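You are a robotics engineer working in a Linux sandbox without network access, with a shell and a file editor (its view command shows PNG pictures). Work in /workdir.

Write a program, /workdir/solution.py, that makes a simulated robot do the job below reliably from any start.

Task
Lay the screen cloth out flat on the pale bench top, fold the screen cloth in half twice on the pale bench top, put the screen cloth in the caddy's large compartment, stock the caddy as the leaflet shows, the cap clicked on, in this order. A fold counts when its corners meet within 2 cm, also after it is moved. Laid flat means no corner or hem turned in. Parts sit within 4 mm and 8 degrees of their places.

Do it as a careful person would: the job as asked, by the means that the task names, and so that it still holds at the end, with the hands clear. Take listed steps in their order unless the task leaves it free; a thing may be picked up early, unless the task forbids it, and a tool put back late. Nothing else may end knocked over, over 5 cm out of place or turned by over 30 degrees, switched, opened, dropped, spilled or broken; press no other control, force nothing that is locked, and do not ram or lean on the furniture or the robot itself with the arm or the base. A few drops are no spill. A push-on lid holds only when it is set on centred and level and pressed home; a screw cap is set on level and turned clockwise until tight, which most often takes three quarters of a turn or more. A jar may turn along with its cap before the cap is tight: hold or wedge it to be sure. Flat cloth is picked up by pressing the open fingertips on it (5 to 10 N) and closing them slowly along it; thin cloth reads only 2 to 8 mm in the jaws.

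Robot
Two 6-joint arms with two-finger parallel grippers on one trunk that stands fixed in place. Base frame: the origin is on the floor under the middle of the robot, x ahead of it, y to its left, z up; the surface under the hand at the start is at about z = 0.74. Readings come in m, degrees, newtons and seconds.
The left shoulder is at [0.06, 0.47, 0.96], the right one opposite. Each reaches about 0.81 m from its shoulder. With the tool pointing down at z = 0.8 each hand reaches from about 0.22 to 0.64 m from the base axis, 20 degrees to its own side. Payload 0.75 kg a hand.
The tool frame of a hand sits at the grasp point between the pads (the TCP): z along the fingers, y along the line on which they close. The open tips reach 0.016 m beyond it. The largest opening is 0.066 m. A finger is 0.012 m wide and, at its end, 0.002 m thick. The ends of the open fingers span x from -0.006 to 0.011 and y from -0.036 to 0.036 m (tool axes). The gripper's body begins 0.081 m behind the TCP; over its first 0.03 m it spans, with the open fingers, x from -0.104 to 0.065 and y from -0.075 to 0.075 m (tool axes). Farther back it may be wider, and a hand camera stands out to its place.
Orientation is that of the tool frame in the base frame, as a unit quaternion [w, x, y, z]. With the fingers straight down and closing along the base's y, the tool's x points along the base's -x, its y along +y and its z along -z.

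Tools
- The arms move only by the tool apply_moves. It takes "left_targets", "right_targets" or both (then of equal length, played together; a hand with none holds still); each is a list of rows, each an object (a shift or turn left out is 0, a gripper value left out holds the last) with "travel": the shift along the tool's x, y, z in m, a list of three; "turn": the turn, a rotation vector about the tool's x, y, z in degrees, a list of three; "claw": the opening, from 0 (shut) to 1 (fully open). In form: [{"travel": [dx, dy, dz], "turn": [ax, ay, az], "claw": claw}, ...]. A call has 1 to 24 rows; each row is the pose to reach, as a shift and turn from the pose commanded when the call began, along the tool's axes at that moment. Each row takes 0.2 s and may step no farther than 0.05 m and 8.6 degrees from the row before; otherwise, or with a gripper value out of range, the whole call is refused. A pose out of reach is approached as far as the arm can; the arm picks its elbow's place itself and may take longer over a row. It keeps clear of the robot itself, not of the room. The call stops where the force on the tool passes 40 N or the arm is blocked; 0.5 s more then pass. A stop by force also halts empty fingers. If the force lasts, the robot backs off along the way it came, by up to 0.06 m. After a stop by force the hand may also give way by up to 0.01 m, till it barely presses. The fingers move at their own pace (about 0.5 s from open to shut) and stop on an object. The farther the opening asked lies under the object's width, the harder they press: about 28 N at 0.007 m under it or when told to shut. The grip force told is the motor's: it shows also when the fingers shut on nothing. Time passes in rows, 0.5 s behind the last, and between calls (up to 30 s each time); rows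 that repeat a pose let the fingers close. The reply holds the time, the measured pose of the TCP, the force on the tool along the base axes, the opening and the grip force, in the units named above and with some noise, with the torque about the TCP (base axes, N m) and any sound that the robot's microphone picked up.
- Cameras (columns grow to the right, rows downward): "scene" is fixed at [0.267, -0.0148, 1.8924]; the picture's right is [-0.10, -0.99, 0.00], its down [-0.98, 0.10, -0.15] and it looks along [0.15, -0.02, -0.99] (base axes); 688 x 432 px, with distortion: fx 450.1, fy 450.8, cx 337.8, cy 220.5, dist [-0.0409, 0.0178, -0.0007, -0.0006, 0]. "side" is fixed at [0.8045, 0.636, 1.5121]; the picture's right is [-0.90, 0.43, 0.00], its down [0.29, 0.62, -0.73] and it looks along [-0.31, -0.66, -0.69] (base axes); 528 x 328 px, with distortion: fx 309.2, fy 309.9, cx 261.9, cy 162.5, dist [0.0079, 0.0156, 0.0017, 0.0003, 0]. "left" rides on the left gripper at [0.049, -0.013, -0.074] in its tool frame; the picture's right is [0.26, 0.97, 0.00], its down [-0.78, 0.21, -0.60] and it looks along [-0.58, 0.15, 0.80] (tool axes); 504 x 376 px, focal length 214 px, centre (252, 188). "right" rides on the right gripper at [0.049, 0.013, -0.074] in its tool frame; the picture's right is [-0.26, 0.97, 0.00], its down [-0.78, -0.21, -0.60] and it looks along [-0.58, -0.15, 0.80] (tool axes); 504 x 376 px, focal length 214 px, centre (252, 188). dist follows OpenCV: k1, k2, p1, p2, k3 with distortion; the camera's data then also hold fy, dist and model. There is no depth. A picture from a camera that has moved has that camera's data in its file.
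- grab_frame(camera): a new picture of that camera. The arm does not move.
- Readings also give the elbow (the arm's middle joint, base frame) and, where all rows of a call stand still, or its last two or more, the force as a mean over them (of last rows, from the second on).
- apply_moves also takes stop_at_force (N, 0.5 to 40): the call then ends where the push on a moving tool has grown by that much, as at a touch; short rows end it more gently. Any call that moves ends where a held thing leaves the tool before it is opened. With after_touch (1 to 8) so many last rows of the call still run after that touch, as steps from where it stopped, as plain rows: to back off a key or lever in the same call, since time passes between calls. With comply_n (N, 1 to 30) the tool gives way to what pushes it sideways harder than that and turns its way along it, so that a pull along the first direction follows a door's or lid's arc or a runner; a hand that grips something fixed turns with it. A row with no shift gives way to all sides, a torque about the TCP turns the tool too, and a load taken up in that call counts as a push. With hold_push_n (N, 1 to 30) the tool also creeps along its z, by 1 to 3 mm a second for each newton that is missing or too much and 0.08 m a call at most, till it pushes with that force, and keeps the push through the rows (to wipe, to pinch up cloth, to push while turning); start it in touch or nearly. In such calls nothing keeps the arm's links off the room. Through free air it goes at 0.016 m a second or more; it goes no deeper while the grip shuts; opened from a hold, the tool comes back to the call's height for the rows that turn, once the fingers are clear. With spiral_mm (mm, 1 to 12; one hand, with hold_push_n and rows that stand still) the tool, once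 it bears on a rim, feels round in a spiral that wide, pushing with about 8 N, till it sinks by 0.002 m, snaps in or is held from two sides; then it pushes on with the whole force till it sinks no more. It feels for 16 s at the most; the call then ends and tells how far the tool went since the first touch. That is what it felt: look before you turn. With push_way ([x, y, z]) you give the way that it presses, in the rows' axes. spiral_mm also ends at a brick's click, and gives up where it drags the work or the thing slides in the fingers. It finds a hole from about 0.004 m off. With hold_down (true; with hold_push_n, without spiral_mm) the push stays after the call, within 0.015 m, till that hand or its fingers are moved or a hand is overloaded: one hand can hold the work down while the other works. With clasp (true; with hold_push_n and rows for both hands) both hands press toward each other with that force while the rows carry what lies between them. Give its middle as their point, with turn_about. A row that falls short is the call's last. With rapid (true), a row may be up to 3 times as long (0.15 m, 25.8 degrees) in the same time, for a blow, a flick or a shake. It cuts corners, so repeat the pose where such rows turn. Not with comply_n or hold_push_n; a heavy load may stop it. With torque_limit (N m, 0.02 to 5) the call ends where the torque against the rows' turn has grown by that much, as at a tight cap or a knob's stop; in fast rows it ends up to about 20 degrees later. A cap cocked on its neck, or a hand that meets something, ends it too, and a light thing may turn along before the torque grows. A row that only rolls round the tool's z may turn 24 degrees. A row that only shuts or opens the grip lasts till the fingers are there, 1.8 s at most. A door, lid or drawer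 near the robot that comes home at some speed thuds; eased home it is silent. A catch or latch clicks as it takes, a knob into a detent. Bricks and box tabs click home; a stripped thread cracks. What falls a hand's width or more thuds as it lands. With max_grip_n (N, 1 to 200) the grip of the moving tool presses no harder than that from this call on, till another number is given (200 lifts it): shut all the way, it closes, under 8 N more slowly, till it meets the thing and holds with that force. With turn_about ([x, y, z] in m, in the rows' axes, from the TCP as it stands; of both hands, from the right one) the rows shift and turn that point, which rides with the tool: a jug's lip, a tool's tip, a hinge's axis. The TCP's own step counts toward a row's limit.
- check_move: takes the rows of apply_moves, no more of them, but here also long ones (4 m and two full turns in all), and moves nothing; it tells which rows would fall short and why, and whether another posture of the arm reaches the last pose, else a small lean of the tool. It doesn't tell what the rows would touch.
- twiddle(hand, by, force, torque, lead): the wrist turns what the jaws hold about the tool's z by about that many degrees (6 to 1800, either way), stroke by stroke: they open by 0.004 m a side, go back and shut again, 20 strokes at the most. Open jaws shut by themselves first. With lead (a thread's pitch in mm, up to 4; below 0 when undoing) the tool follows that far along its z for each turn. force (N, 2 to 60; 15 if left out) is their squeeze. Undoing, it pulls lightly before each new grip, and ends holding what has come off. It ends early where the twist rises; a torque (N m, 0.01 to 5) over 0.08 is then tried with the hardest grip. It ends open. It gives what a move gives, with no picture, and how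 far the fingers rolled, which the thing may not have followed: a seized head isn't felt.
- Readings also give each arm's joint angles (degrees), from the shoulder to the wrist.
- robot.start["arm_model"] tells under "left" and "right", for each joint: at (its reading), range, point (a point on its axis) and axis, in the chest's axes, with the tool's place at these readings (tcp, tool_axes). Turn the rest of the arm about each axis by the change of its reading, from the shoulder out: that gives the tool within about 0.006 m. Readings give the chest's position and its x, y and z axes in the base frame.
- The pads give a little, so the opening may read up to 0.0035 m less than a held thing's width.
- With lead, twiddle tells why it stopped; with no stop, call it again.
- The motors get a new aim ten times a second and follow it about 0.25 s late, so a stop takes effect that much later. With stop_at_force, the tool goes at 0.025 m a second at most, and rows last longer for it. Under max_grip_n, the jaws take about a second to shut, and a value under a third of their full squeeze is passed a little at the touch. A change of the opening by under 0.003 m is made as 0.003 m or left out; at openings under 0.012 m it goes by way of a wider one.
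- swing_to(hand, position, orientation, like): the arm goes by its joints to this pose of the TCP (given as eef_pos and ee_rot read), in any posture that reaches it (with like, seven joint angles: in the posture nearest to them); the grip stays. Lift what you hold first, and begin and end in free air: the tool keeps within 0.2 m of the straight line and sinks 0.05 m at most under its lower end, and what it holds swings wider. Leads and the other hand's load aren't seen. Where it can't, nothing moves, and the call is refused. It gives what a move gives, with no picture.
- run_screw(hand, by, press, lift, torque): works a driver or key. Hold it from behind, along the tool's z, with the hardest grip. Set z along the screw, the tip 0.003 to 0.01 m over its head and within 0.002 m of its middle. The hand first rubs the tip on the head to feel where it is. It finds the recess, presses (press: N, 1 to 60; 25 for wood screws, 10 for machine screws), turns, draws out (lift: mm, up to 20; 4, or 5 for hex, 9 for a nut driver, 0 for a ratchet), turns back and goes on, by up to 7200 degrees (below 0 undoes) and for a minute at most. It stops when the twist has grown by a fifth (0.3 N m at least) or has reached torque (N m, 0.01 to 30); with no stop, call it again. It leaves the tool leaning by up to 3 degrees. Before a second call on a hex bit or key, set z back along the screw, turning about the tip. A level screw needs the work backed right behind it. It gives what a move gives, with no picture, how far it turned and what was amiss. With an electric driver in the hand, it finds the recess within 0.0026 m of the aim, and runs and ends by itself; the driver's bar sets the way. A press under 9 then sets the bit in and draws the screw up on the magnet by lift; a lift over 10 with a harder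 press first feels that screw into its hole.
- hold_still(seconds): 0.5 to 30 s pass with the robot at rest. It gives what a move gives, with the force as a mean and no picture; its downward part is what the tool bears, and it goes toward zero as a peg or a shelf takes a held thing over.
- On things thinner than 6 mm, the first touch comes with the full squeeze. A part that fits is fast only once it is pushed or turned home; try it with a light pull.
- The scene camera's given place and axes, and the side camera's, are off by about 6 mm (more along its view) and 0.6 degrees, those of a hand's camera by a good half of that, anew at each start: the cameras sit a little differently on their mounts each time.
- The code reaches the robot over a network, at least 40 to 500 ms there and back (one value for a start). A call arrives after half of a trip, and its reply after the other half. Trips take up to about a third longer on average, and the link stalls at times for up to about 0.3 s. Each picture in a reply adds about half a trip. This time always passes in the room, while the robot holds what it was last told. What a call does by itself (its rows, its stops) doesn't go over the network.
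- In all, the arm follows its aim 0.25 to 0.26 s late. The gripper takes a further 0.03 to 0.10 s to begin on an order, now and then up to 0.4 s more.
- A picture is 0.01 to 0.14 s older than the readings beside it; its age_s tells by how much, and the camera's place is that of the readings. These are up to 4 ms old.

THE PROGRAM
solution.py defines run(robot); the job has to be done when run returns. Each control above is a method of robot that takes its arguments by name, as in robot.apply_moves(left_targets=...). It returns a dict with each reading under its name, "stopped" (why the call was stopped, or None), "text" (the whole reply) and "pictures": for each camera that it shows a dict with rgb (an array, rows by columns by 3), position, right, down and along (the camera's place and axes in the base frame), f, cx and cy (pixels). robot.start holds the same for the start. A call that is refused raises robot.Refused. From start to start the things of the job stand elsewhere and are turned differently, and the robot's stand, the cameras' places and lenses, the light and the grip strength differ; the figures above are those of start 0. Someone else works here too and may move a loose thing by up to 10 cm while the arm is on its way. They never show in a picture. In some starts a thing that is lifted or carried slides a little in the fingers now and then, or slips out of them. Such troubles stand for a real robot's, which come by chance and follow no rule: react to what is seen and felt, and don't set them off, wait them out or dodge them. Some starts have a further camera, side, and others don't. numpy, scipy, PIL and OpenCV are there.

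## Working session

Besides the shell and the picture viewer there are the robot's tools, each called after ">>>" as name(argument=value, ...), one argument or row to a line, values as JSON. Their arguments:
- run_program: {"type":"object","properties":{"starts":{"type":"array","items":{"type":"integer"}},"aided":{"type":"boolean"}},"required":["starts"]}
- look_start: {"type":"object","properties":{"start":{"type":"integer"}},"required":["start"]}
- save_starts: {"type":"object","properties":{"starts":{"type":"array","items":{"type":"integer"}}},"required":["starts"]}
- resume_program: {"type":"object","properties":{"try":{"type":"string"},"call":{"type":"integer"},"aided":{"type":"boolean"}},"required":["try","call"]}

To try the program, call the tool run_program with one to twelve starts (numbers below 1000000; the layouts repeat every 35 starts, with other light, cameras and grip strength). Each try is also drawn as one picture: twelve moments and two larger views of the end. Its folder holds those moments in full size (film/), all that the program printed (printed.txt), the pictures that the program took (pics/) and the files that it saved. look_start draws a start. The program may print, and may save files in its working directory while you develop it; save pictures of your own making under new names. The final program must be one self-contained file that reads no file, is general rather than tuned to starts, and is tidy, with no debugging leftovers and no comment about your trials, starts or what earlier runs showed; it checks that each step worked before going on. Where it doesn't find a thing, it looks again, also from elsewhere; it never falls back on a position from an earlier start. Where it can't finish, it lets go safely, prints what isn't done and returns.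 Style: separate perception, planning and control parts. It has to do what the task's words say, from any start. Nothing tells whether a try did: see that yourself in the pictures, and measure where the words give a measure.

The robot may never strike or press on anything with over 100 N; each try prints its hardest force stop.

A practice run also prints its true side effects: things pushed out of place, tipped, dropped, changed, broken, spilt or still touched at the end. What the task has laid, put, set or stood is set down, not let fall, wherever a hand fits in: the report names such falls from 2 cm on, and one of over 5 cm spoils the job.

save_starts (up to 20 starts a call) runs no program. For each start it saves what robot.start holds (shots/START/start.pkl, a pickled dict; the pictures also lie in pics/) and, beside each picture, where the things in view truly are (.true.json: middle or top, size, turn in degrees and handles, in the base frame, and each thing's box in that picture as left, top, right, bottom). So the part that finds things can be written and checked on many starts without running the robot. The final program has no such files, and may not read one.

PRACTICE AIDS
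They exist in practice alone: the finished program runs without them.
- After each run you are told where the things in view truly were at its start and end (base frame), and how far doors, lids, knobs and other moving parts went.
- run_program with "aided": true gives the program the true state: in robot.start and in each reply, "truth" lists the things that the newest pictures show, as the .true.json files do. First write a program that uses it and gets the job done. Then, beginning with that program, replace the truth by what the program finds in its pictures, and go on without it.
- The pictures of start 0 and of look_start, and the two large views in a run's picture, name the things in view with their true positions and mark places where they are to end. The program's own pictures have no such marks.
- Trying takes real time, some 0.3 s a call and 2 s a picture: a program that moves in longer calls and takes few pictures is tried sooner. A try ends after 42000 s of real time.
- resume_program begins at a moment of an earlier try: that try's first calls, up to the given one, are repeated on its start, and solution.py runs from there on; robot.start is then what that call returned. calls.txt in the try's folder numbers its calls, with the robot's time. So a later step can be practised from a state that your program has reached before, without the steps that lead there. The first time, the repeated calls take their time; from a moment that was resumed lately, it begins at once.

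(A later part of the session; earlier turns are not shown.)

```bash
cd /workdir; cat src/50_control.py src/60_setup.py dev/dbg.py dev/x.py dev/e9.py dev/build.py dev/dry.py dev/show.py
```

```text
# ======================================================================================
# Control: soft arms that follow true poses
# ======================================================================================

ROW_TIME, ROWS_PER_CALL = 0.2, 24
ROW_SHIFT, ROW_TURN = 0.048, 8.2


def quaternion(axes):
    x, y, z, w = Rotation.from_matrix(axes).as_quat()
    return [float(w), float(x), float(y), float(z)]


def eased(count):
    """Shares of a way after each of count rows, with a soft start and stop."""
    t = np.arange(1, count + 1) / count
    return t - 0.6 * np.sin(2 * np.pi * t) / (2 * np.pi)


def rows_needed(start, goal, speed):
    turn = np.degrees(length(turn_vector(start.axes.T @ goal.axes)))
    return int(np.ceil(1.6 * max(length(goal.place - start.place) / (speed * ROW_TIME), turn / 7.0, 0.6)))


def straight(start, goal, speed=0.15, count=None):
    """Poses that take the fingertips along a straight line."""
    turn = turn_vector(start.axes.T @ goal.axes)
    return [Pose.with_tip(start.tip + t * (goal.tip - start.tip), start.axes @ turn_matrix(t * turn))
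            for t in eased(count or rows_needed(start, goal, speed))]


def around(side, start, goal, speed=0.2):
    """Poses that take the hand round its shoulder, never twisting the wrist past its stop."""
    def coordinates(pose):
        reach = pose.place - SHOULDER[side]
        axes = rot_z(-heading(reach)) @ pose.axes
        axis = np.cross(-UP, axes[:, 2])
        lean = unit(axis) * np.arctan2(length(axis), -axes[2, 2])
        twist = heading((turn_matrix(-lean) @ axes @ FINGERS_DOWN)[:, 0])
        return np.r_[heading(reach), length(reach[:2]), reach[2], twist, lean]

    def pose_at(c):
        return Pose(SHOULDER[side] + at_height(c[1] * direction(c[0]), c[2]),
                    rot_z(c[0]) @ turn_matrix(c[4:]) @ rot_z(c[3]) @ FINGERS_DOWN)

    first, change = coordinates(start), coordinates(goal) - coordinates(start)
    fine = [pose_at(first + t * change) for t in np.linspace(0, 1, 9)]
    count = int(np.ceil(sum(rows_needed(a, b, speed) - 0.5 for a, b in zip(fine, fine[1:]))))
    return [pose_at(first + t * change) for t in eased(count)]


class Arm:
    """One arm: its errors, where it was told to be, and where the motors say it is."""

    def __init__(self, side):
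        self.side, self.errors = side, ArmErrors(side)
        self.joints = self.command = self.aim = None
        self.way, self.trim = np.ones(6), np.zeros(6)
        self.width = self.opening = FULL_OPENING
        self.force = np.zeros(3)

    def update(self, reply):
        w, x, y, z = reply[self.side + "_ee_rot"]
        read = Pose(np.array(reply[self.side + "_eef_pos"]), Rotation.from_quat([x, y, z, w]).as_matrix())
        self.joints, self.width = inverse(self.side, read), reply[self.side + "_gripper_width"]
        self.force = np.array(reply.get(self.side + "_mean force", reply[self.side + "_contact_force"]))

    @property
    def pose(self):
        return self.errors.true_pose(self.joints)

    @property
    def goal(self):
        return self.errors.true_pose(self.aim)

    def lag(self):
        """By how much each joint stays off its command, from weight and from friction."""
        shoulder, elbow, wrist = gravity_levers(self.aim)
        sag = np.array([0, 3.0 * shoulder, 1.6 * elbow, 0, 1.2 * wrist, 0])
        friction = np.array([0.06, 0.17 + 1.7 * shoulder, 0.42, 0.08, 0.2, 0.15])
        return sag - friction * self.way + self.trim

    def command_for(self, pose):
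        """Take aim at a true pose and give the pose to command for it."""
        aim = self.errors.motor_angles(pose)
        self.way = np.clip(self.way + (aim - self.aim) / 0.04, -1, 1)
        self.aim = aim
        return forward(self.side, aim - self.lag())

    def lost_command(self):
        """After a stop, the commanded pose is the measured one."""
        self.aim, self.way = self.joints.copy(), np.zeros(6)
        self.command = forward(self.side, self.aim)


class Rig:
    """The robot: moves in true poses, and pictures with true camera poses."""

    def __init__(self, robot):
        self.robot, self.arms = robot, {side: Arm(side) for side in SIDES}
        self.scene_pose, self.reply = None, None
        self.take(robot.start)
        for arm in self.arms.values():
            arm.lost_command()

    def take(self, reply):
        self.reply = reply
        for arm in self.arms.values():
            arm.update(reply)
        return reply

    @property
    def errors(self):
        return {side: arm.errors for side, arm in self.arms.items()}

    def swing(self, side, pose):
        """Go to a pose through free air; this also makes the commanded pose known exactly."""
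        arm = self.arms[side]
        arm.trim = np.zeros(6)
        arm.command = arm.command_for(pose)
        reply = self.take(self.robot.swing_to(hand=side, position=arm.command.place.tolist(),
                                              orientation=quaternion(arm.command.axes)))
        if reply["stopped"]:
            arm.lost_command()

    def play(self, paths, openings=None, **options):
        """Follow a list of true poses with each hand named; openings gives widths, one or one a row."""
        openings = openings or {}
        count = max([len(path) for path in paths.values()] + [np.size(widths) for widths in openings.values()])
        padded = lambda items: list(items) + [items[-1]] * (count - len(items))
        sides = [side for side in SIDES if side in paths or side in openings]
        commands = {side: [self.arms[side].command_for(pose) for pose in padded(paths[side])] if side in paths
                    else [self.arms[side].command] * count for side in sides}
        widths = {side: padded(np.atleast_1d(openings[side])) for side in openings}
        steps, last = [], {side: self.arms[side].command for side in sides}
        for i in range(count):
            pieces = max(self.pieces(last[side], commands[side][i]) for side in sides)
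            for k in range(1, pieces + 1):
                steps.append({side: (self.between(last[side], commands[side][i], k / pieces),
                                     widths[side][i] if side in widths else None) for side in sides})
            last = {side: commands[side][i] for side in sides}
        size = int(np.ceil(len(steps) / np.ceil(len(steps) / ROWS_PER_CALL)))
        for first in range(0, len(steps), size):
            chunk = steps[first:first + size]
            rows = {side + "_targets": [self.row(self.arms[side], *step[side]) for step in chunk] for side in sides}
            reply = self.take(self.robot.apply_moves(**rows, **options))
            for side in sides:
                self.arms[side].command, width = chunk[-1][side]
                if width is not None:
                    self.arms[side].opening = width
                if reply["stopped"]:
                    self.arms[side].lost_command()
            if reply["stopped"]:
                break
        return reply

    @staticmethod
    def pieces(start, goal):
        turn = np.degrees(length(turn_vector(start.axes.T @ goal.axes)))
        return int(max(length(goal.place - start.place) / ROW_SHIFT, turn / ROW_TURN)) + 1

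    @staticmethod
    def between(start, goal, share):
        return Pose(start.place + share * (goal.place - start.place),
                    start.axes @ turn_matrix(share * turn_vector(start.axes.T @ goal.axes)))

    @staticmethod
    def row(arm, pose, width):
        row = {"travel": arm.command.local(pose.place).tolist(),
               "turn": np.degrees(turn_vector(arm.command.axes.T @ pose.axes)).tolist()}
        if width is not None:
            row["claw"] = float(np.clip(width / FULL_OPENING, 0, 1))
        return row

    def move(self, side, *poses, speed=0.15, opening=None, **options):
        """Go straight through the poses, one after the other."""
        stations = [self.arms[side].goal, *poses]
        path = [pose for a, b in zip(stations, stations[1:]) for pose in straight(a, b, speed)]
        return self.play({side: path}, None if opening is None else {side: opening}, **options)

    def glide(self, goals, speed=0.15, openings=None, **options):
        """Take each hand named straight to its goal, all in the same time."""
        count = max(rows_needed(self.arms[side].goal, goal, speed) for side, goal in goals.items())
        return self.play({side: straight(self.arms[side].goal, goal, count=count) for side, goal in goals.items()},
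                         openings, **options)

    def travel(self, goals, speed=0.25, openings=None):
        """Take each hand named round its shoulder to its goal, clear of the other arm."""
        paths = transit({side: arm.goal for side, arm in self.arms.items()}, goals, speed)
        if paths is None:
            for side in SIDES:
                self.play({side: around(side, self.arms[side].goal, stowed(side), speed)})
            paths = transit({side: arm.goal for side, arm in self.arms.items()}, goals, speed)
        if paths is None:
            raise Trouble("the arms are in each other's way")
        return self.play(paths, openings)

    def settle(self, side, tolerance=0.001, tries=3):
        """In free air, trim the command until the hand is at its goal."""
        arm = self.arms[side]
        for _ in range(tries):
            if length(arm.pose.tip - arm.goal.tip) < tolerance:
                break
            error = arm.aim - arm.joints
            turned = (error * arm.way < 0) & (abs(error) > 0.1)
            arm.trim -= np.where(turned, 0.0, error * (abs(error) > 0.03))
            arm.way = np.where(turned, np.sign(error), arm.way)
            self.play({side: [arm.goal] * 2})

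    def grip(self, openings, rows=3, **options):
        """Take the fingers of each hand named to a width, evenly over some rows."""
        widths = {side: np.linspace(self.arms[side].width, width, rows + 1)[1:] for side, width in openings.items()}
        return self.play({}, widths, **options)

    def look(self, camera, frames=1):
        pictures = [self.robot.grab_frame(camera=camera)["pictures"][camera] for _ in range(frames)]
        view = View({**pictures[-1], "rgb": np.mean([picture["rgb"] for picture in pictures], axis=0, dtype=np.float32)})
        if camera in SIDES:
            axes = view.pose.axes @ CAMERA_AXES[camera].T
            view.joints = inverse(camera, Pose(view.pose.place - axes @ CAMERA_PLACE[camera], axes))
            view.pose = self.arms[camera].errors.camera_pose(view.joints)
        elif self.scene_pose is not None:
            view.pose = self.scene_pose
        return view


# ======================================================================================
# The job: getting ready
# ======================================================================================

SURVEY_POSES = {        # azimuth, reach, height, lean, twist
    "left": [(58, 0.42, 0.97, 0, -20), (48, 0.54, 0.95, 0, 30), (45, 0.62, 0.94, 25, -30), (35, 0.48, 0.94, -10, -60),
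             (20, 0.42, 0.94, 0, 60), (25, 0.32, 0.95, 10, 0), (60, 0.56, 0.94, 20, -70), (38, 0.46, 0.98, -15, 70)],
    "right": [(50, 0.40, 0.97, 0, -20), (48, 0.54, 0.95, 0, 30), (45, 0.62, 0.94, 25, -30), (28, 0.52, 0.92, -10, -50),
              (10, 0.50, 0.92, 0, 60), (25, 0.32, 0.92, 10, 0), (30, 0.56, 0.90, 15, -70), (35, 0.44, 0.96, -15, 70)]}


def get_ready(rig):
    """Clear the scene camera's view and calibrate the cameras and arms on the bench top."""
    for side in SIDES:
        here = rig.arms[side].pose
        rig.swing(side, Pose(at_height(here.place, max(here.place[2], 1.0)), hand_axes(0)))
    rig.travel({side: stowed(side) for side in SIDES}, openings={side: FULL_OPENING for side in SIDES})
    scene, views = rig.look("scene", 3), {side: [] for side in SIDES}
    given = scene.pose
    for attempt in range(2):
        for side in SIDES:
            for azimuth, reach, z, lean, twist in SURVEY_POSES[side]:
                rig.travel({side: polar_pose(side, azimuth - 6 * attempt, reach - 0.04 * attempt, z, lean, twist)})
                views[side].append(rig.look(side))
            rig.travel({side: stowed(side)})
        scene.pose, errors = given, {side: ArmErrors(side) for side in SIDES}
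        misfit = calibrate(scene, views, errors)
        if misfit < 6:
            rig.scene_pose = scene.pose
            for side in SIDES:
                rig.arms[side].errors = errors[side]
            return scene
    raise Trouble("the cameras could not be calibrated on the bench top")
import pickle, time, os
np.set_printoptions(precision=4, suppress=True, linewidth=200)
def thing(rig,name):
    for t in rig.reply.get('truth',[]):
        if t['name']==name: return t
def state(rig):
    return dict(scene=(rig.scene_pose.place,rig.scene_pose.axes),arms={s:dict(e=a.errors.values,cmd=(a.command.place,a.command.axes),aim=a.aim,way=a.way,trim=a.trim,opening=a.opening) for s,a in rig.arms.items()})
def save_state(rig,name='state.pkl'): pickle.dump(state(rig),open(name,'wb'))
def load_state(rig,name):
    d=pickle.load(open(name,'rb')); rig.scene_pose=Pose(*d['scene'])
    for s,a in rig.arms.items():
        v=d['arms'][s]; a.errors.values=v['e']; a.command=Pose(*v['cmd']); a.aim=v['aim']; a.way=v['way']; a.trim=v['trim']; a.opening=v['opening']
def say(rig,tag,side):
    a=rig.arms[side]; c=thing(rig,'screen cloth') or {}
    print(tag,'t',rig.reply['t'],'real %.0f'%(time.time()-T0),'tip',a.pose.tip,'err',(a.pose.tip-a.goal.tip)*1000,'w',a.width,'F',a.force,rig.reply['stopped'] or '',rig.reply['text'][-200:] if 'short' in rig.reply['text'] else '',c.get('own_corners',''),c.get('lies_open',''))
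T0=time.time()
from PIL import Image
NP=[0]
def snap(rig,tag,cams=('scene','side')):
    for c in cams:
        r=rig.robot.grab_frame(camera=c); p=r['pictures'][c]
        Image.fromarray(p['rgb']).save('s%02d_%s_%s.png'%(NP[0],tag,c))
    NP[0]+=1
class Counted:
    def __init__(s,robot,base=0): s._r=robot; s.n=base; s.start=robot.start; s.Refused=robot.Refused
    def __getattr__(s,k):
        f=getattr(s._r,k)
        def g(**kw):
            s.n+=1
            r=f(**kw); L=r['text'].split('\n'); i=[j for j,l in enumerate(L) if l.startswith('chest axes')]
            note=[l for l in L[i[0]+1:] if not l.startswith('stops so far')] if i else []
            if note: print('NOTE call',s.n,k,' | '.join(note)[:400])
            return r
        return g
def begin(robot,path=None):
    if path is None: return Rig(Counted(robot))
    rig=Rig(Counted(robot)); load_state(rig,'/workdir/runs/'+path); rig.robot.n=pickle.load(open('/workdir/runs/'+path,'rb')).get('n',43); return rig
def checkpoint(rig,name,**extra):
    rig.take(rig.robot.hold_still(seconds=0.5))
    pickle.dump({**state(rig),'n':rig.robot.n,**extra},open(name+'.pkl','wb')); print('CHECKPOINT',name,'call',rig.robot.n,'t',rig.reply['t'])
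def top_view(view,marks=(),lo=(0.2,-0.6),hi=(0.75,0.5),cell=0.0015,outline=None):
    g=Grid(np.array(lo),np.array(hi),cell); im=np.clip(cv2.remap(view.rgb.astype(np.float32),g.pixels(view),None,cv2.INTER_CUBIC),0,255).astype(np.uint8)
    if outline is not None: cv2.polylines(im,[(g.index(outline.points)[:,::-1]*16).astype(np.int32)],True,(0,0,255),1,cv2.LINE_AA,4)
    for k,m in enumerate(marks):
        p=tuple(int(v) for v in g.index(np.array(m))[::-1]); cv2.circle(im,p,3,(255,0,0),1); cv2.putText(im,str(k),(p[0]+4,p[1]-4),0,.4,(255,0,0),1)
    return im
def top(rig,tag,view=None,extra=(),**kw):
    view=view or rig.look('scene'); c=thing(rig,'screen cloth') or {}
    Image.fromarray(top_view(view,list(c.get('own_corners',[]))+list(extra),**kw)).save('s%02d_%s_top.png'%(NP[0],tag)); NP[0]+=1
    return view
def radial(side,xy): return heading(np.asarray(xy)[:2]-SHOULDER[side][:2])
def P(xy,z,axes): return Pose.with_tip(at_height(xy,z),axes)
def both(rig,goals,speed=0.15,openings=None,**kw):
    n=max(rows_needed(rig.arms[s].goal,g,speed) for s,g in goals.items())
    return rig.play({s:straight(rig.arms[s].goal,g,count=n) for s,g in goals.items()},openings,**kw)
def home(rig,sides=SIDES):
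    both(rig,{s:Pose(at_height(rig.arms[s].goal.place,max(0.93,rig.arms[s].goal.place[2])),rig.arms[s].goal.axes) for s in sides},speed=0.2)
    rig.travel({s:stowed(s) for s in sides},speed=0.3)
def carry(rig,side,name,to,h=0.05,lean=0):
    t=thing(rig,name); xy=np.array(t['centre'][:2]); z0=t['foot_top_z'][0]
    a,b=hand_axes(radial(side,xy),lean),hand_axes(radial(side,to),lean)
    rig.travel({side:Pose(at_height(xy,0.93),a)},openings={side:0.066})
    rig.move(side,Pose(at_height(xy,z0+h),a)); rig.grip({side:0},rows=1,max_grip_n=12); say(rig,'grip',side)
    rig.move(side,Pose(at_height(xy,0.93),a)); say(rig,'lifted',side); print(thing(rig,name))
    rig.travel({side:Pose(at_height(to,0.93),b)}); rig.move(side,Pose(at_height(to,0.74+h+0.0),b),speed=0.1); say(rig,'set',side)
    rig.grip({side:0.066},rows=1,max_grip_n=200); rig.move(side,Pose(at_height(to,0.93),b)); print(thing(rig,name))
def gap(rig): return length(rig.arms['left'].pose.tip-rig.arms['right'].pose.tip)
def spread(rig,sides,opening=0.04,press=0.002,rows=8):
    g={s:rig.arms[s].goal for s in sides}; g={s:P(p.tip,0.74-press,p.axes) for s,p in g.items()}
    both(rig,g,speed=0.05)
    rig.play({s:[p.shifted([0,0,0.0002*(k%2)]) for k in range(rows+2)] for s,p in g.items()},{s:np.linspace(0,opening,rows+1)[1:] for s in sides})
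    [say(rig,'spread',s) for s in sides]
def zoom(rig,tag,side=True):
    v=rig.look('scene',2); o=see_cloth(v); m=o.middle
    top(rig,tag,v,lo=m-0.19,hi=m+0.19,cell=0.0008); print('area',o.area,thing(rig,'screen cloth'))
    if side:
        w=View(rig.robot.grab_frame(camera='side')['pictures']['side']); c=w.project(at_height(m,0.74)).astype(int)
        Image.fromarray(cv2.resize(w.rgb[max(0,c[1]-60):c[1]+60,max(0,c[0]-75):c[0]+75],None,fx=4,fy=4,interpolation=cv2.INTER_CUBIC)).save('s%02d_%s_side.png'%(NP[0]-1,tag))
    return o
def solids0(): return [Solid(np.array([0.5,-0.435]),0.776,0,(0.14,0.106)),Solid(np.array([0.33,0.18]),0.758,0,(0.04,0.125)),Solid(np.array([0.33,0.185]),0.856,0.012),Solid(np.array([0.348,0.106]),0.834,0.014)]
def do_pinch(rig,grips,press=0.004,rows=8,pics=None,lift=0.035):
    rig.travel({s:g.above(0.16) for s,g in grips.items()},openings={s:g.opening for s,g in grips.items()})
    rig.glide({s:g.above(0.015) for s,g in grips.items()},0.2)
    paths={s:[g.above(h) for h in np.linspace(0.015,-press,5)[1:]]+[g.above(-press+0.0002*(k%2)) for k in range(rows+5)] for s,g in grips.items()}
    rig.play(paths,{s:np.r_[[g.opening]*6,np.linspace(g.opening,0,rows+1)[1:]] for s,g in grips.items()})
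    for s in grips: say(rig,'shut',s)
    rig.glide({s:g.above(lift) for s,g in grips.items()},0.1)
    print('WIDTH',{s:rig.arms[s].width for s in grips})
    if pics: snap(rig,pics,list(grips))
    return all(rig.arms[s].width>0.0006 for s in grips)
def corners(rig): return np.array(thing(rig,'screen cloth')['own_corners'])
def fold_keys(a,b,height=0.11,n=8,end=0.752):
    """a,b: bar keys"""
    out=[]
    for t in np.linspace(0,1,n+1):
        k=a+(b-a)*(1-np.cos(np.pi*t))/2*0.5+(b-a)*t*0.5; k[2]=0.765+(end-0.765)*t+height*np.sin(np.pi*t); out.append(k)
    return out
def fold1(rig,si,di,tag,over=0.0,inset=0.024,along=0.013,perp=False,end=0.752,opening=0.035,out=0.0):
    C=corners(rig)[:,:2]; src,dst=C[si],C[di]
    S=solids0(); u=unit(src[1]-src[0]); n=unit(dst.mean(0)-src.mean(0))
    spots=[Spot(src[0]+along*u+inset*n,heading(u)+90*perp,40,opening),Spot(src[1]-along*u+inset*n,heading(u)+90*perp,40,opening)]
    def path(grips,dst):
        k,tw=bar_between(grips); e=np.r_[dst.mean(0)+(over-inset)*n,0.75,heading(dst[1]-dst[0]),k[4]+out]
        return bar_paths(rig.errors,filled_in(fold_keys(k,e,end=end)),tw)
    for grips in pinch_pairs(rig.errors,spots,S):
        if paths_clear(path(grips,dst),S): break
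    else: print('no plan'); return
    print({s:(g.yaw,g.cost) for s,g in grips.items()})
    if not do_pinch(rig,grips,lift=0.025,pics=tag+'up'): return
    p=path(grips,corners(rig)[di,:2])
    rig.play({s:q[:len(q)//2] for s,q in p.items()}); snap(rig,tag+'mid',['side','left'])
    rig.play({s:q[len(q)//2:] for s,q in p.items()}); say(rig,'over','left'); snap(rig,tag+'over',SIDES)
    checkpoint(rig,tag+'over')
    rig.grip({s:0.04 for s in SIDES},rows=1); say(rig,'open','left'); home(rig); zoom(rig,tag); checkpoint(rig,tag)
def report(rig,tag):
    C=corners(rig); print(tag,'corners',C.tolist(),'gaps',np.round(1000*length(C[:,None]-C[None])[np.triu_indices(4,1)]).tolist())
def leanx(pose,deg,way):
    """lean the fingers towards heading way about the tip"""
    return Pose.with_tip(pose.tip,rot_z(way)@rot_y(-deg)@rot_z(-way)@pose.axes)
def run(robot):
    rig=begin(robot,'014_start0/flat.pkl'); S=solids0()
    C=corners(rig)[:,:2]; a,b=(C[1]+C[2])/2,(C[0]+C[3])/2; u=unit(b-a)
    spots=[Spot(a+0.014*u,heading(u),20,0.04),Spot(b-0.014*u,heading(u),20,0.04)]
    for grips in pinch_pairs(rig.errors,spots,S):
        k,tw=bar_between(grips); d=k[4]
        up=[(*k[:2],0.775,k[3],d),(*k[:2],0.88,k[3],d),(0.50,-0.13,0.91,-90,d)]
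        down=[up[-1],(0.50,-0.13,0.89,-90,d),(0.42,-0.13,0.80,-90,d),(0.37,-0.13,0.765,-90,d),(0.34,-0.13,0.752,-90,d)]
        p1,p2=bar_paths(rig.errors,filled_in(up),tw),bar_paths(rig.errors,filled_in(down),tw)
        if paths_clear(p1,S) and paths_clear(p2,S): break
    else: print('no plan'); return
    print({s:(g.yaw,g.cost) for s,g in grips.items()})
    if not do_pinch(rig,grips): return
    report(rig,'pinched'); rig.play(p1); report(rig,'hang'); snap(rig,'hang',['side'])
    rig.play(p2); say(rig,'laid','left'); report(rig,'laid'); snap(rig,'laid',SIDES)
    rig.grip({s:0.04 for s in SIDES},rows=1); home(rig); o=zoom(rig,'half'); report(rig,'half'); checkpoint(rig,'half')
    (cx,cy),(w,h),ang=cv2.minAreaRect((o.points*1000).astype(np.float32)); m=np.array([cx,cy])/1000; ridge=ang if w<h else ang+90; print(m,w,h,ridge)
    g=pinches(rig.errors['right'],Spot(m,ridge,0,0.04),S)[0]; print(g.yaw)
    if not do_pinch(rig,{'right':g},pics='p2'): return
    report(rig,'pinched')
    e=rig.errors['right']; yaw=g.yaw+90
    rig.play({'right':hand_path(e,filled_in([(*m,0.775,g.yaw),(*m,0.9,g.yaw)]))}); report(rig,'hang'); snap(rig,'hang',['side','right'])
    rig.play({'right':hand_path(e,filled_in([(*m,0.9,g.yaw),(m[0],m[1]+0.06,0.9,g.yaw),(m[0],m[1]-0.02,0.80,g.yaw),(m[0],m[1]-0.07,0.765,g.yaw),(m[0],m[1]-0.10,0.755,g.yaw)]))}); report(rig,'laid'); snap(rig,'laid',['right'])
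    rig.grip({'right':0.04},rows=1); home(rig,['right']); o=zoom(rig,'quarter'); report(rig,'quarter'); checkpoint(rig,'quarter')
import glob,sys,os
def source(skip=()):
    return ''.join(open(f).read() for f in sorted(glob.glob('/workdir/src/*.py')))
if __name__=='__main__':
    s=source()
    open('/workdir/dev/lib.py','w').write(s)
    for e in sys.argv[1:]: s+='\n\n'+open(e).read()
    open('/workdir/solution.py','w').write(s)
    compile(s,'solution.py','exec')
import sys,pickle,types
src=open('/workdir/solution.py').read(); g={'__name__':'x'}; exec(compile(src,'solution.py','exec'),g)
class Stop(Exception): pass
class R:
    start=pickle.load(open('/workdir/shots/0/start.pkl','rb')); Refused=Stop
    def __getattr__(s,k):
        def f(**kw): print('first call',k); sys.exit()
        return f
g['run'](R())
import sys,glob,os
from util import *
# usage: show.py run pattern cols scale
d=sys.argv[1]
if d=='last': d=sorted(glob.glob('/workdir/runs/*'))[-1]
else: d='/workdir/runs/'+d
fs=sorted(sum([glob.glob(d+'/'+p) for p in sys.argv[2].split(',')],[]))
cols=int(sys.argv[3]) if len(sys.argv)>3 else 4; w=int(sys.argv[4]) if len(sys.argv)>4 else 480
ims=[np.array(Image.open(f).convert('RGB')) for f in fs]
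ims=[cv2.resize(i,None,fx=w/i.shape[1],fy=w/i.shape[1],interpolation=cv2.INTER_AREA if w<i.shape[1] else cv2.INTER_CUBIC) for i in ims]
sheet(ims,cols,'a',[os.path.basename(f)[:-4] for f in fs])
```

View /workdir/start0/pics/000_scene.png

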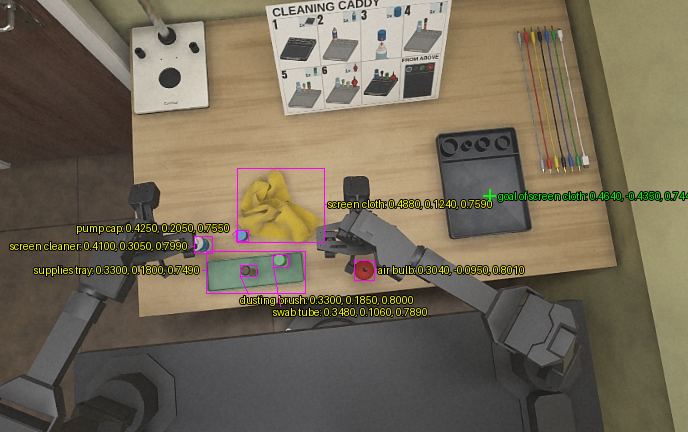

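```bash
cd /workdir; cat dev/util.py; cat shots/0/pics/*scene*.true.json 2>/dev/null | head -c 5000; ls shots/0 shots/0/pics; ls runs; cat runs/017_start0/printed.txt
```

```text
import pickle, json, numpy as np, cv2
from PIL import Image
def load(s):
    return pickle.load(open(f'/workdir/shots/{s}/start.pkl','rb'))
def truth(s):
    out={}
    import glob
    for f in sorted(glob.glob(f'/workdir/shots/{s}/pics/*.true.json')):
        for t in json.load(open(f))['things']:
            out.setdefault(t['name'],t)
    for t in json.load(open(f'/workdir/shots/{s}/pics/000_scene.true.json'))['things']:
        out[t['name']]=t
    return out
def sheet(ims,cols,name,labels=None):
    h=max(i.shape[0] for i in ims); w=max(i.shape[1] for i in ims)
    rows=(len(ims)+cols-1)//cols
    S=np.zeros((rows*h,cols*w,3),np.uint8)
    for k,i in enumerate(ims):
        i=i.copy()
        if i.ndim==2: i=np.dstack([i]*3)
        if labels: cv2.putText(i,str(labels[k]),(4,18),0,0.6,(255,0,255),2)
        S[k//cols*h:k//cols*h+i.shape[0],k%cols*w:k%cols*w+i.shape[1]]=i
    Image.fromarray(S).save(f'/workdir/view/{name}.png')
def proj(p,X):
    X=np.atleast_2d(np.asarray(X,float))
    R=np.array([p['right'],p['down'],p['along']]); c=(X-np.array(p['position']))@R.T
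    x=c[:,0]/c[:,2]; y=c[:,1]/c[:,2]
    if 'dist' in p:
        k1,k2,p1,p2,k3=p['dist']; r2=x*x+y*y; k=1+k1*r2+k2*r2*r2+k3*r2**3
        x,y=x*k+2*p1*x*y+p2*(r2+2*x*x), y*k+p1*(r2+2*y*y)+2*p2*x*y
    uv=np.c_[p['f']*x+p['cx'],p.get('fy',p['f'])*y+p['cy']]
    uv[c[:,2]<0.02]=np.nan
    return uv
def drawpoly(im,p,P,s=1,col=(255,0,0),closed=True):
    P=np.asarray(P,float)
    n=len(P)
    for i in range(n if closed else n-1):
        Q=P[i]+np.linspace(0,1,30)[:,None]*(P[(i+1)%n]-P[i])
        uv=(proj(p,Q)+0.5)*s-0.5
        for a,b in zip(uv[:-1],uv[1:]):
            if np.isfinite(a).all() and np.isfinite(b).all() and abs(a).max()<5000 and abs(b).max()<5000:
                cv2.line(im,tuple((a*16).astype(int)),tuple((b*16).astype(int)),col,1,cv2.LINE_AA,4)
def rect(c,sx,sy,z,yaw=0):
    a=np.radians(yaw); R=np.array([[np.cos(a),-np.sin(a)],[np.sin(a),np.cos(a)]])
    return np.array([list(np.array(c[:2])+R@[i*sx/2,j*sy/2])+[z] for i,j in [(1,1),(1,-1),(-1,-1),(-1,1)]])
def ortho(p,x0=0.2,x1=0.8,y0=-0.6,y1=0.5,res=0.0015,z=0.74,img=None):
    xs=np.arange(x1,x0,-res); ys=np.arange(y1,y0,-res)
    X,Y=np.meshgrid(xs,ys,indexing='ij')
    uv=proj(p,np.c_[X.ravel(),Y.ravel(),np.full(X.size,z)]).reshape(*X.shape,2)
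    uv=np.nan_to_num(uv,nan=-100).astype(np.float32)
    return cv2.remap(p['rgb'] if img is None else img,uv[...,0],uv[...,1],cv2.INTER_CUBIC)
{"time_s": 0.0, "things": [{"name": "screen cloth", "centre": [0.488, 0.124, 0.759], "corners": [[0.393, 0.064, 0.764], [0.432, -0.009, 0.767], [0.597, 0.109, 0.745], [0.482, 0.215, 0.745]], "top_z": 0.809, "own_corners": [[0.597, 0.109, 0.745], [0.553, 0.144, 0.741], [0.482, 0.215, 0.745], [0.432, -0.009, 0.767]], "lies_open": 0.31, "box": [237, 168, 324, 242]}, {"name": "pale bench top", "top": [0.645, -0.14, 0.74], "size": [1.24, 0.79], "yaw": 90.0}, {"name": "caddy's large compartment", "top": [0.464, -0.435, 0.744], "size": [0.202, 0.2], "yaw": -90.0}, {"name": "screen cleaner", "centre": [0.41, 0.305, 0.799], "size": [0.036, 0.036, 0.118], "yaw": 159.0, "tilt": 0, "foot_top_z": [0.74, 0.858], "box": [194, 236, 212, 253]}, {"name": "dusting brush", "centre": [0.33, 0.185, 0.8], "size": [0.024, 0.024, 0.112], "yaw": -90.0, "tilt": 0, "foot_top_z": [0.744, 0.856], "box": [240, 265, 256, 276]}, {"name": "swab tube", "centre": [0.348, 0.106, 0.789], "size": [0.027, 0.027, 0.09], "yaw": -46.0, "tilt": 0, "foot_top_z": [0.744, 0.834], "box": [273, 254, 288, 267]}, {"name": "air bulb", "centre": [0.304, -0.095, 0.801], "size": [0.05, 0.05, 0.122], "yaw": -39.0, "tilt": 0, "foot_top_z": [0.74, 0.862], "box": [354, 260, 374, 280]}, {"name": "pump cap", "centre": [0.425, 0.205, 0.755], "size": [0.027, 0.027, 0.031], "yaw": 130.0, "tilt": 0, "foot_top_z": [0.74, 0.771], "box": [236, 230, 248, 241]}, {"name": "supplies tray", "centre": [0.33, 0.18, 0.749], "size": [0.25, 0.08, 0.018], "yaw": -90.0, "tilt": 0, "foot_top_z": [0.74, 0.758], "box": [206, 251, 305, 293]}]}shots/0:
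pics
start.pkl

shots/0/pics:
000_left.json
000_left.png
000_left.true.json
000_right.json
000_right.png
000_right.true.json
000_scene.json
000_scene.png
000_scene.true.json
000_side.json
000_side.png
000_side.true.json
003_start0
004_start0
004_start12
004_start3
005_start0
006_start0
007_start0
008_start0
009_start0
010_start0
011_start0
012_start0
013_start0
014_start0
015_start0
016_start0
017_start0
{'left': (np.float64(-90.89362253443885), np.float64(0.08719618792174395)), 'right': (np.float64(89.10637746556117), np.float64(0.08132368059243932))}
shut t 321.9 real 15 tip [0.4077 0.0016 0.7418] err [ 2.9311 -2.4373  5.7961] w 0.0022 F [-1.7  2.2  8. ]   [[0.269, -0.265, 0.741], [0.276, 0.025, 0.748], [0.536, 0.018, 0.741], [0.525, -0.276, 0.741]] 0.9
shut t 321.9 real 15 tip [ 0.4016 -0.2559  0.739 ] err [0.8665 0.5714 3.043 ] w 0.0045 F [-2.2 -1.2 11. ]   [[0.269, -0.265, 0.741], [0.276, 0.025, 0.748], [0.536, 0.018, 0.741], [0.525, -0.276, 0.741]] 0.9
WIDTH {'left': 0.0022, 'right': 0.0019}
pinched corners [[0.277, -0.263, 0.741], [0.279, 0.025, 0.748], [0.53, 0.022, 0.741], [0.522, -0.271, 0.741]] gaps [288.0, 381.0, 245.0, 251.0, 383.0, 293.0]
hang corners [[0.501, -0.262, 0.778], [0.52, 0.018, 0.788], [0.538, 0.022, 0.795], [0.51, -0.263, 0.774]] gaps [281.0, 287.0, 10.0, 20.0, 282.0, 287.0]
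laid t 330.3 real 39 tip [ 0.3404 -0.0013  0.7531] err [ 0.3565 -1.6163  1.0913] w 0.0022 F [ 5.3 -7.8 -3.7]   [[0.457, -0.272, 0.742], [0.463, 0.022, 0.741], [0.47, 0.021, 0.745], [0.469, -0.273, 0.741]] 0.49
laid corners [[0.457, -0.272, 0.742], [0.463, 0.022, 0.741], [0.47, 0.021, 0.745], [0.469, -0.273, 0.741]] gaps [294.0, 293.0, 12.0, 8.0, 295.0, 294.0]
area 0.042458003330416716 {'name': 'screen cloth', 'centre': [0.399, -0.124, 0.743], 'corners': [[0.327, 0.022, 0.755], [0.328, -0.27, 0.755], [0.469, -0.273, 0.741], [0.471, 0.021, 0.745]], 'top_z': 0.756, 'own_corners': [[0.457, -0.272, 0.742], [0.463, 0.022, 0.741], [0.471, 0.021, 0.745], [0.469, -0.273, 0.741]], 'lies_open': 0.5}
half corners [[0.457, -0.272, 0.742], [0.463, 0.022, 0.741], [0.471, 0.021, 0.745], [0.469, -0.273, 0.741]] gaps [294.0, 293.0, 12.0, 9.0, 295.0, 294.0]
CHECKPOINT half call 166 t 342.6
[ 0.4006 -0.1244] 295.1527099609375 149.05113220214844 179.56915283203125
-0.4308471679687571
shut t 353.9 real 64 tip [ 0.4032 -0.1232  0.7404] err [2.5556 1.1452 4.3481] w 0.0048 F [-0.5  0.7 11.4]   [[0.457, -0.267, 0.743], [0.461, 0.019, 0.741], [0.478, 0.002, 0.745], [0.469, -0.258, 0.741]] 0.47
WIDTH {'right': 0.0019}
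pinched corners [[0.458, -0.268, 0.743], [0.461, 0.019, 0.741], [0.481, -0.01, 0.744], [0.475, -0.251, 0.741]] gaps [287.0, 259.0, 24.0, 35.0, 270.0, 241.0]
hang corners [[0.391, -0.24, 0.744], [0.454, 0.009, 0.741], [0.469, -0.12, 0.766], [0.465, -0.128, 0.765]] gaps [257.0, 145.0, 136.0, 132.0, 140.0, 9.0]
laid corners [[0.345, -0.206, 0.743], [0.441, -0.017, 0.741], [0.468, -0.098, 0.741], [0.45, -0.13, 0.741]] gaps [212.0, 164.0, 130.0, 85.0, 113.0, 37.0]
area 0.02241493172974174 {'name': 'screen cloth', 'centre': [0.404, -0.144, 0.754], 'corners': [[0.308, -0.117, 0.751], [0.38, -0.229, 0.753], [0.466, -0.242, 0.743], [0.441, -0.015, 0.741]], 'top_z': 0.789, 'own_corners': [[0.345, -0.206, 0.743], [0.441, -0.015, 0.741], [0.47, -0.097, 0.741], [0.451, -0.129, 0.741]], 'lies_open': 0.28}
quarter corners [[0.345, -0.206, 0.743], [0.441, -0.015, 0.741], [0.47, -0.097, 0.741], [0.451, -0.129, 0.741]] gaps [214.0, 166.0, 131.0, 87.0, 114.0, 37.0]
CHECKPOINT quarter call 183 t 375.4
```

```bash
cd /workdir/dev; cat >> x.py <<'EOF'
def cs(rig): return np.round(corners(rig)*1000).astype(int).tolist()
def test_pinch(rig,side,xy,ridge,opening=0.035,press=0.004,rows=8,push=None,lift=0.04,tag='p',lean=0):
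    g=pinches(rig.errors[side],Spot(np.array(xy),ridge,0,opening),solids0())[0]
    if lean: g.pose=Pose.with_tip(g.pose.tip,hand_axes(g.yaw,lean))
    c0=corners(rig)
    rig.travel({side:g.above(0.06)},openings={side:opening})
    rig.move(side,g.above(0.012),g.above(-press if push is None else 0),speed=0.1)
    p=-press if push is None else 0
    kw={} if push is None else dict(hold_push_n=push)
    rig.play({side:[g.above(p+0.0002*(k%2)) for k in range(rows+8)]},{side:np.r_[[opening]*5,np.linspace(opening,0,rows+1)[1:]]},**kw)
    a=rig.arms[side]; w0=a.width; F=a.force; z=a.pose.tip[2]; c1=corners(rig)
    if push: a.lost_command()
    rig.move(side,g.above(lift),speed=0.1); rig.take(rig.robot.hold_still(seconds=0.5))
    print(tag,side,xy,'ridge',ridge,'op',opening,'press',press,push,'| w',w0,a.width,'F',F,'z %.4f'%z,'moved',np.round(1000*(c1-c0)[:,:2]).astype(int).tolist(),'zs',np.round(1000*corners(rig)[:,2]-740).tolist())
    snap(rig,tag,[side])
    rig.move(side,g.above(0.0),speed=0.1)
    rig.play({side:[g.above(-0.002+0.0002*(k%2)) for k in range(8)]},{side:np.linspace(0,opening,7)[1:]})
    rig.move(side,g.above(0.06),speed=0.15)
EOF
cat > e10.py <<'EOF'
def run(robot):
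    rig=begin(robot,'017_start0/half.pkl')
    test_pinch(rig,'right',(0.448,-0.125),0,0.04,0.012,tag='mid_hard')
    test_pinch(rig,'right',(0.445,-0.247),0,0.035,0.004,tag='rc')
    test_pinch(rig,'right',(0.342,-0.125),0,0.04,0.004,tag='foldmid')
    home(rig,['right'])
    test_pinch(rig,'left',(0.448,-0.003),0,0.035,0.004,push=8,rows=14,tag='lc_push')
    home(rig,['left']); zoom(rig,'end',False)
EOF
python3 build.py dbg.py x.py e10.py && python3 dry.py
```

```text
Traceback (most recent call last):
  File "/workdir/dev/dry.py", line 9, in <module>
    g['run'](R())
    ~~~~~~~~^^^^^
  File "solution.py", line 1240, in run
    test_pinch(rig,'right',(0.448,-0.125),0,0.04,0.012,tag='mid_hard')
    ~~~~~~~~~~^^^^^^^^^^^^^^^^^^^^^^^^^^^^^^^^^^^^^^^^^^^^^^^^^^^^^^^^
  File "solution.py", line 1222, in test_pinch
    c0=corners(rig)
  File "solution.py", line 1189, in corners
    def corners(rig): return np.array(thing(rig,'screen cloth')['own_corners'])
                                      ~~~~~~~~~~~~~~~~~~~~~~~~~^^^^^^^^^^^^^^^
TypeError: 'NoneType' object is not subscriptable
```

>>> resume_program(
  try="017_start0",
  call=166,
  aided=true,
)

```text
start 0: the program ran to its end; ended at 436 s after 42 calls; force stops 0; side effects: none; picture: runs/018_start0/film.png
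truly, at the start (base frame, m): screen cloth middle [0.488, 0.124, 0.759], its own corners [[0.597, 0.109, 0.745], [0.553, 0.144, 0.741], [0.482, 0.215, 0.745], [0.432, -0.009, 0.767]], 31% lying open; pale bench top top [0.645, -0.14, 0.74], turned 90.0 degrees; caddy's large compartment top [0.464, -0.435, 0.744], turned -90.0 degrees; screen cleaner middle [0.41, 0.305, 0.799], turned 159.0 degrees; dusting brush middle [0.33, 0.185, 0.8], turned -90.0 degrees; swab tube middle [0.348, 0.106, 0.789], turned -46.0 degrees; air bulb middle [0.304, -0.095, 0.801], turned -39.0 degrees; pump cap middle [0.425, 0.205, 0.755], turned 130.0 degrees; supplies tray middle [0.33, 0.18, 0.749], turned -90.0 degrees
truly, at the end (base frame, m): screen cloth middle [0.396, -0.128, 0.745], its own corners [[0.45, -0.274, 0.744], [0.458, 0.016, 0.741], [0.483, -0.024, 0.743], [0.465, -0.252, 0.745]], 47% lying open; pale bench top top [0.645, -0.14, 0.74], turned 90.0 degrees; caddy's large compartment top [0.464, -0.435, 0.744], turned -90.0 degrees; screen cleaner middle [0.41, 0.305, 0.799], turned 159.0 degrees; dusting brush middle [0.33, 0.185, 0.8], turned -90.0 degrees; swab tube middle [0.348, 0.106, 0.789], turned -46.0 degrees; air bulb middle [0.344, -0.62, 0.801], turned -124.0 degrees; pump cap middle [0.425, 0.205, 0.755], turned 130.0 degrees; supplies tray middle [0.33, 0.18, 0.749], turned -90.0 degrees
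mid_hard right (0.448, -0.125) ridge 0 op 0.04 press 0.012 None | w 0.0022 0.0019 F [-2.6 -2.9 11.5] z 0.7410 moved [[11, 10], [5, -3], [22, -20], [20, 24]] zs [3.0, 1.0, 1.0, 1.0]
rc right (0.445, -0.247) ridge 0 op 0.035 press 0.004 None | w 0.0029 0.0019 F [-1.8 -1.5  7. ] z 0.7403 moved [[0, -7], [1, -3], [0, 0], [-5, -12]] zs [2.0, 1.0, 2.0, 55.0]
foldmid right (0.342, -0.125) ridge 0 op 0.04 press 0.004 None | w 0.0067 0.0019 F [1.1 0.4 7.5] z 0.7403 moved [[-11, -4], [-13, 0], [-14, -2], [-16, 0]] zs [4.0, 1.0, 1.0, 5.0]
lc_push left (0.448, -0.003) ridge 0 op 0.035 press 0.004 8 | w 0.0 0.0 F [ 3.  -5.3  9.7] z 0.7431 moved [[0, 0], [-2, -6], [4, 6], [0, 0]] zs [4.0, 1.0, 1.0, 5.0]
area 0.038867409386572405 {'name': 'screen cloth', 'centre': [0.396, -0.128, 0.745], 'corners': [[0.321, -0.259, 0.743], [0.45, -0.274, 0.744], [0.458, 0.016, 0.741], [0.332, 0.01, 0.743]], 'top_z': 0.773, 'own_corners': [[0.45, -0.274, 0.744], [0.458, 0.016, 0.741], [0.483, -0.024, 0.743], [0.465, -0.252, 0.745]], 'lies_open': 0.47}
```

```bash
cd /workdir/dev; python3 show.py last 's0*' 3 500; grep -n "" ../runs/018_start0/calls.txt | tail -32 | cut -c1-200 | head -12
```

```text
177:177 367.4 s apply_moves
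178:178 371.5 s apply_moves
179:179 373.1 s apply_moves
180:180 374.5 s hold_still
181:181 374.9 s grab_frame
182:182 376.8 s apply_moves
183:183 379.3 s apply_moves
184:184 381.0 s apply_moves
185:185 383.2 s apply_moves
186:186 385.3 s apply_moves
187:187 389.4 s apply_moves
188:188 391.0 s apply_moves
```

View /workdir/view/a.png

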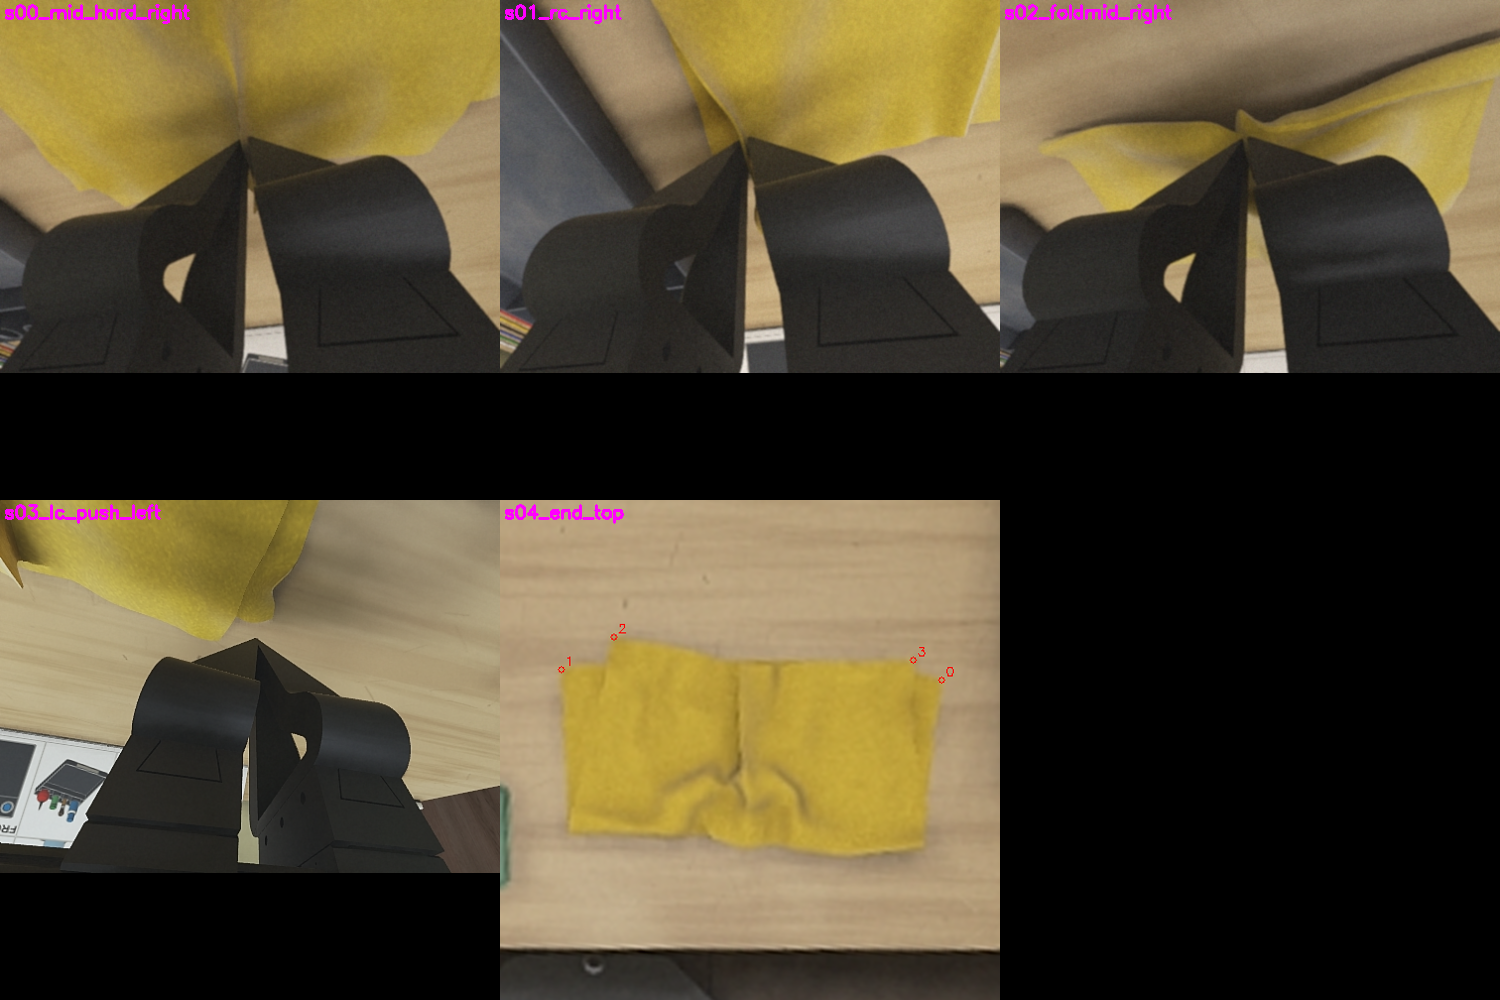

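```bash
cd /workdir/dev; cat >> x.py <<'EOF'
def wall_pinch(rig,side,hem,inward,inside=0.055,opening=0.066,tilt=5,share=1.0,press=0.004,rows=10,lift=0.05,tag='w',back=True):
    """hem: point on hem; inward: heading. share=1: inner finger stays put"""
    n=direction(inward); hem=np.array(hem); r=radial(side,hem)
    yaw=r+wrap(inward+90-r,180)
    def pose(w,z):
        inner=hem+n*(inside-(1-share)*(opening-w)/2); outer=inner-n*w*np.cos(np.radians(tilt))
        p=Pose.with_tip(at_height((inner+outer)/2,z+w/2*np.sin(np.radians(tilt))),leaning(side,hem,yaw,LEAN[side]))
        return leanx(p,tilt,inward)
    c0=corners(rig)
    rig.travel({side:pose(opening,0.80)},openings={side:opening})
    rig.move(side,pose(opening,0.752),pose(opening,0.74-press),speed=0.1); say(rig,'down',side); snap(rig,tag+'0',[side])
    ws=np.linspace(opening,0,rows+1)[1:]
    rig.play({side:[pose(w,0.74-press) for w in ws[:rows//2]]},{side:ws[:rows//2]}); snap(rig,tag+'1',[side])
    rig.play({side:[pose(w,0.74-press) for w in ws[rows//2:]]+[pose(0,0.74-press+0.0002*(k%2)) for k in range(3)]},{side:ws[rows//2:]})
    a=rig.arms[side]; w0=a.width; F=a.force; z=a.pose.tip[2]; c1=corners(rig)
    rig.move(side,pose(0,0.74+lift),speed=0.1); rig.take(rig.robot.hold_still(seconds=0.5))
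    print(tag,side,'| w',w0,a.width,'F',F,'z %.4f'%z,'moved',np.round(1000*(c1-c0)[:,:2]).astype(int).tolist(),'zs',np.round(1000*corners(rig)[:,2]-740).tolist())
    snap(rig,tag+'2',[side])
    if back:
        rig.move(side,pose(0,0.742),speed=0.1)
        rig.play({side:[pose(w,0.738) for w in ws[::-1]]},{side:ws[::-1]})
        rig.move(side,pose(opening,0.80),speed=0.15)
LEAN={'left':0,'right':0}
EOF
cat > e11.py <<'EOF'
def run(robot):
    rig=begin(robot,'017_start0/half.pkl')
    wall_pinch(rig,'right',(0.40,-0.272),90,tilt=6,tag='w1')
    home(rig,['right'])
    wall_pinch(rig,'left',(0.40,0.022),-90,inside=0.04,opening=0.05,tilt=15,share=0.5,tag='w2')
    home(rig,['left']); zoom(rig,'end',False)
EOF
python3 build.py dbg.py x.py e11.py
```

```text
(no output)
```

>>> resume_program(
  try="017_start0",
  call=166,
  aided=true,
)

```text
start 0: the program ran to its end; ended at 403 s after 30 calls; force stops 0; side effects: none; picture: runs/019_start0/film.png
truly, at the start (base frame, m): screen cloth middle [0.488, 0.124, 0.759], its own corners [[0.597, 0.109, 0.745], [0.553, 0.144, 0.741], [0.482, 0.215, 0.745], [0.432, -0.009, 0.767]], 31% lying open; pale bench top top [0.645, -0.14, 0.74], turned 90.0 degrees; caddy's large compartment top [0.464, -0.435, 0.744], turned -90.0 degrees; screen cleaner middle [0.41, 0.305, 0.799], turned 159.0 degrees; dusting brush middle [0.33, 0.185, 0.8], turned -90.0 degrees; swab tube middle [0.348, 0.106, 0.789], turned -46.0 degrees; air bulb middle [0.304, -0.095, 0.801], turned -39.0 degrees; pump cap middle [0.425, 0.205, 0.755], turned 130.0 degrees; supplies tray middle [0.33, 0.18, 0.749], turned -90.0 degrees
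truly, at the end (base frame, m): screen cloth middle [0.397, -0.123, 0.745], its own corners [[0.446, -0.267, 0.741], [0.458, 0.021, 0.741], [0.458, 0.02, 0.744], [0.452, -0.268, 0.741]], 47% lying open; pale bench top top [0.645, -0.14, 0.74], turned 90.0 degrees; caddy's large compartment top [0.464, -0.435, 0.744], turned -90.0 degrees; screen cleaner middle [0.41, 0.305, 0.799], turned 159.0 degrees; dusting brush middle [0.33, 0.185, 0.8], turned -90.0 degrees; swab tube middle [0.348, 0.106, 0.789], turned -46.0 degrees; air bulb middle [0.344, -0.62, 0.801], turned -124.0 degrees; pump cap middle [0.425, 0.205, 0.755], turned 130.0 degrees; supplies tray middle [0.33, 0.18, 0.749], turned -90.0 degrees
down t 349.6 real 5 tip [ 0.3998 -0.2507  0.7411] err [-0.1632 -0.897   1.597 ] w 0.0659 F [-1.  -0.8  9.2]   [[0.457, -0.272, 0.742], [0.463, 0.022, 0.741], [0.471, 0.021, 0.745], [0.469, -0.273, 0.741]] 0.5
w1 right | w 0.0026 0.0026 F [-2.  -3.6  7.4] z 0.7397 moved [[-22, 13], [0, 0], [0, -1], [-20, 12]] zs [53.0, 1.0, 5.0, 54.0]
down t 379.4 real 53 tip [0.4005 0.006  0.7464] err [ 0.4571 -0.1967  3.8944] w 0.0502 F [-4.   5.9 10.5]   [[0.445, -0.268, 0.741], [0.463, 0.022, 0.741], [0.471, 0.02, 0.746], [0.451, -0.269, 0.741]] 0.47
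w2 left | w 0.0026 0.0022 F [0.7 0.4 7.6] z 0.7464 moved [[0, 0], [-1, -22], [-1, -17], [0, 0]] zs [1.0, 33.0, 41.0, 1.0]
area 0.03934599369814862 {'name': 'screen cloth', 'centre': [0.397, -0.123, 0.745], 'corners': [[0.328, 0.022, 0.753], [0.34, -0.27, 0.75], [0.452, -0.268, 0.741], [0.458, 0.021, 0.741]], 'top_z': 0.76, 'own_corners': [[0.446, -0.267, 0.741], [0.458, 0.021, 0.741], [0.458, 0.02, 0.744], [0.452, -0.268, 0.741]], 'lies_open': 0.47}
```

```bash
cd /workdir/dev; python3 show.py last 's0*' 4 400
```

```text
(no output)
```

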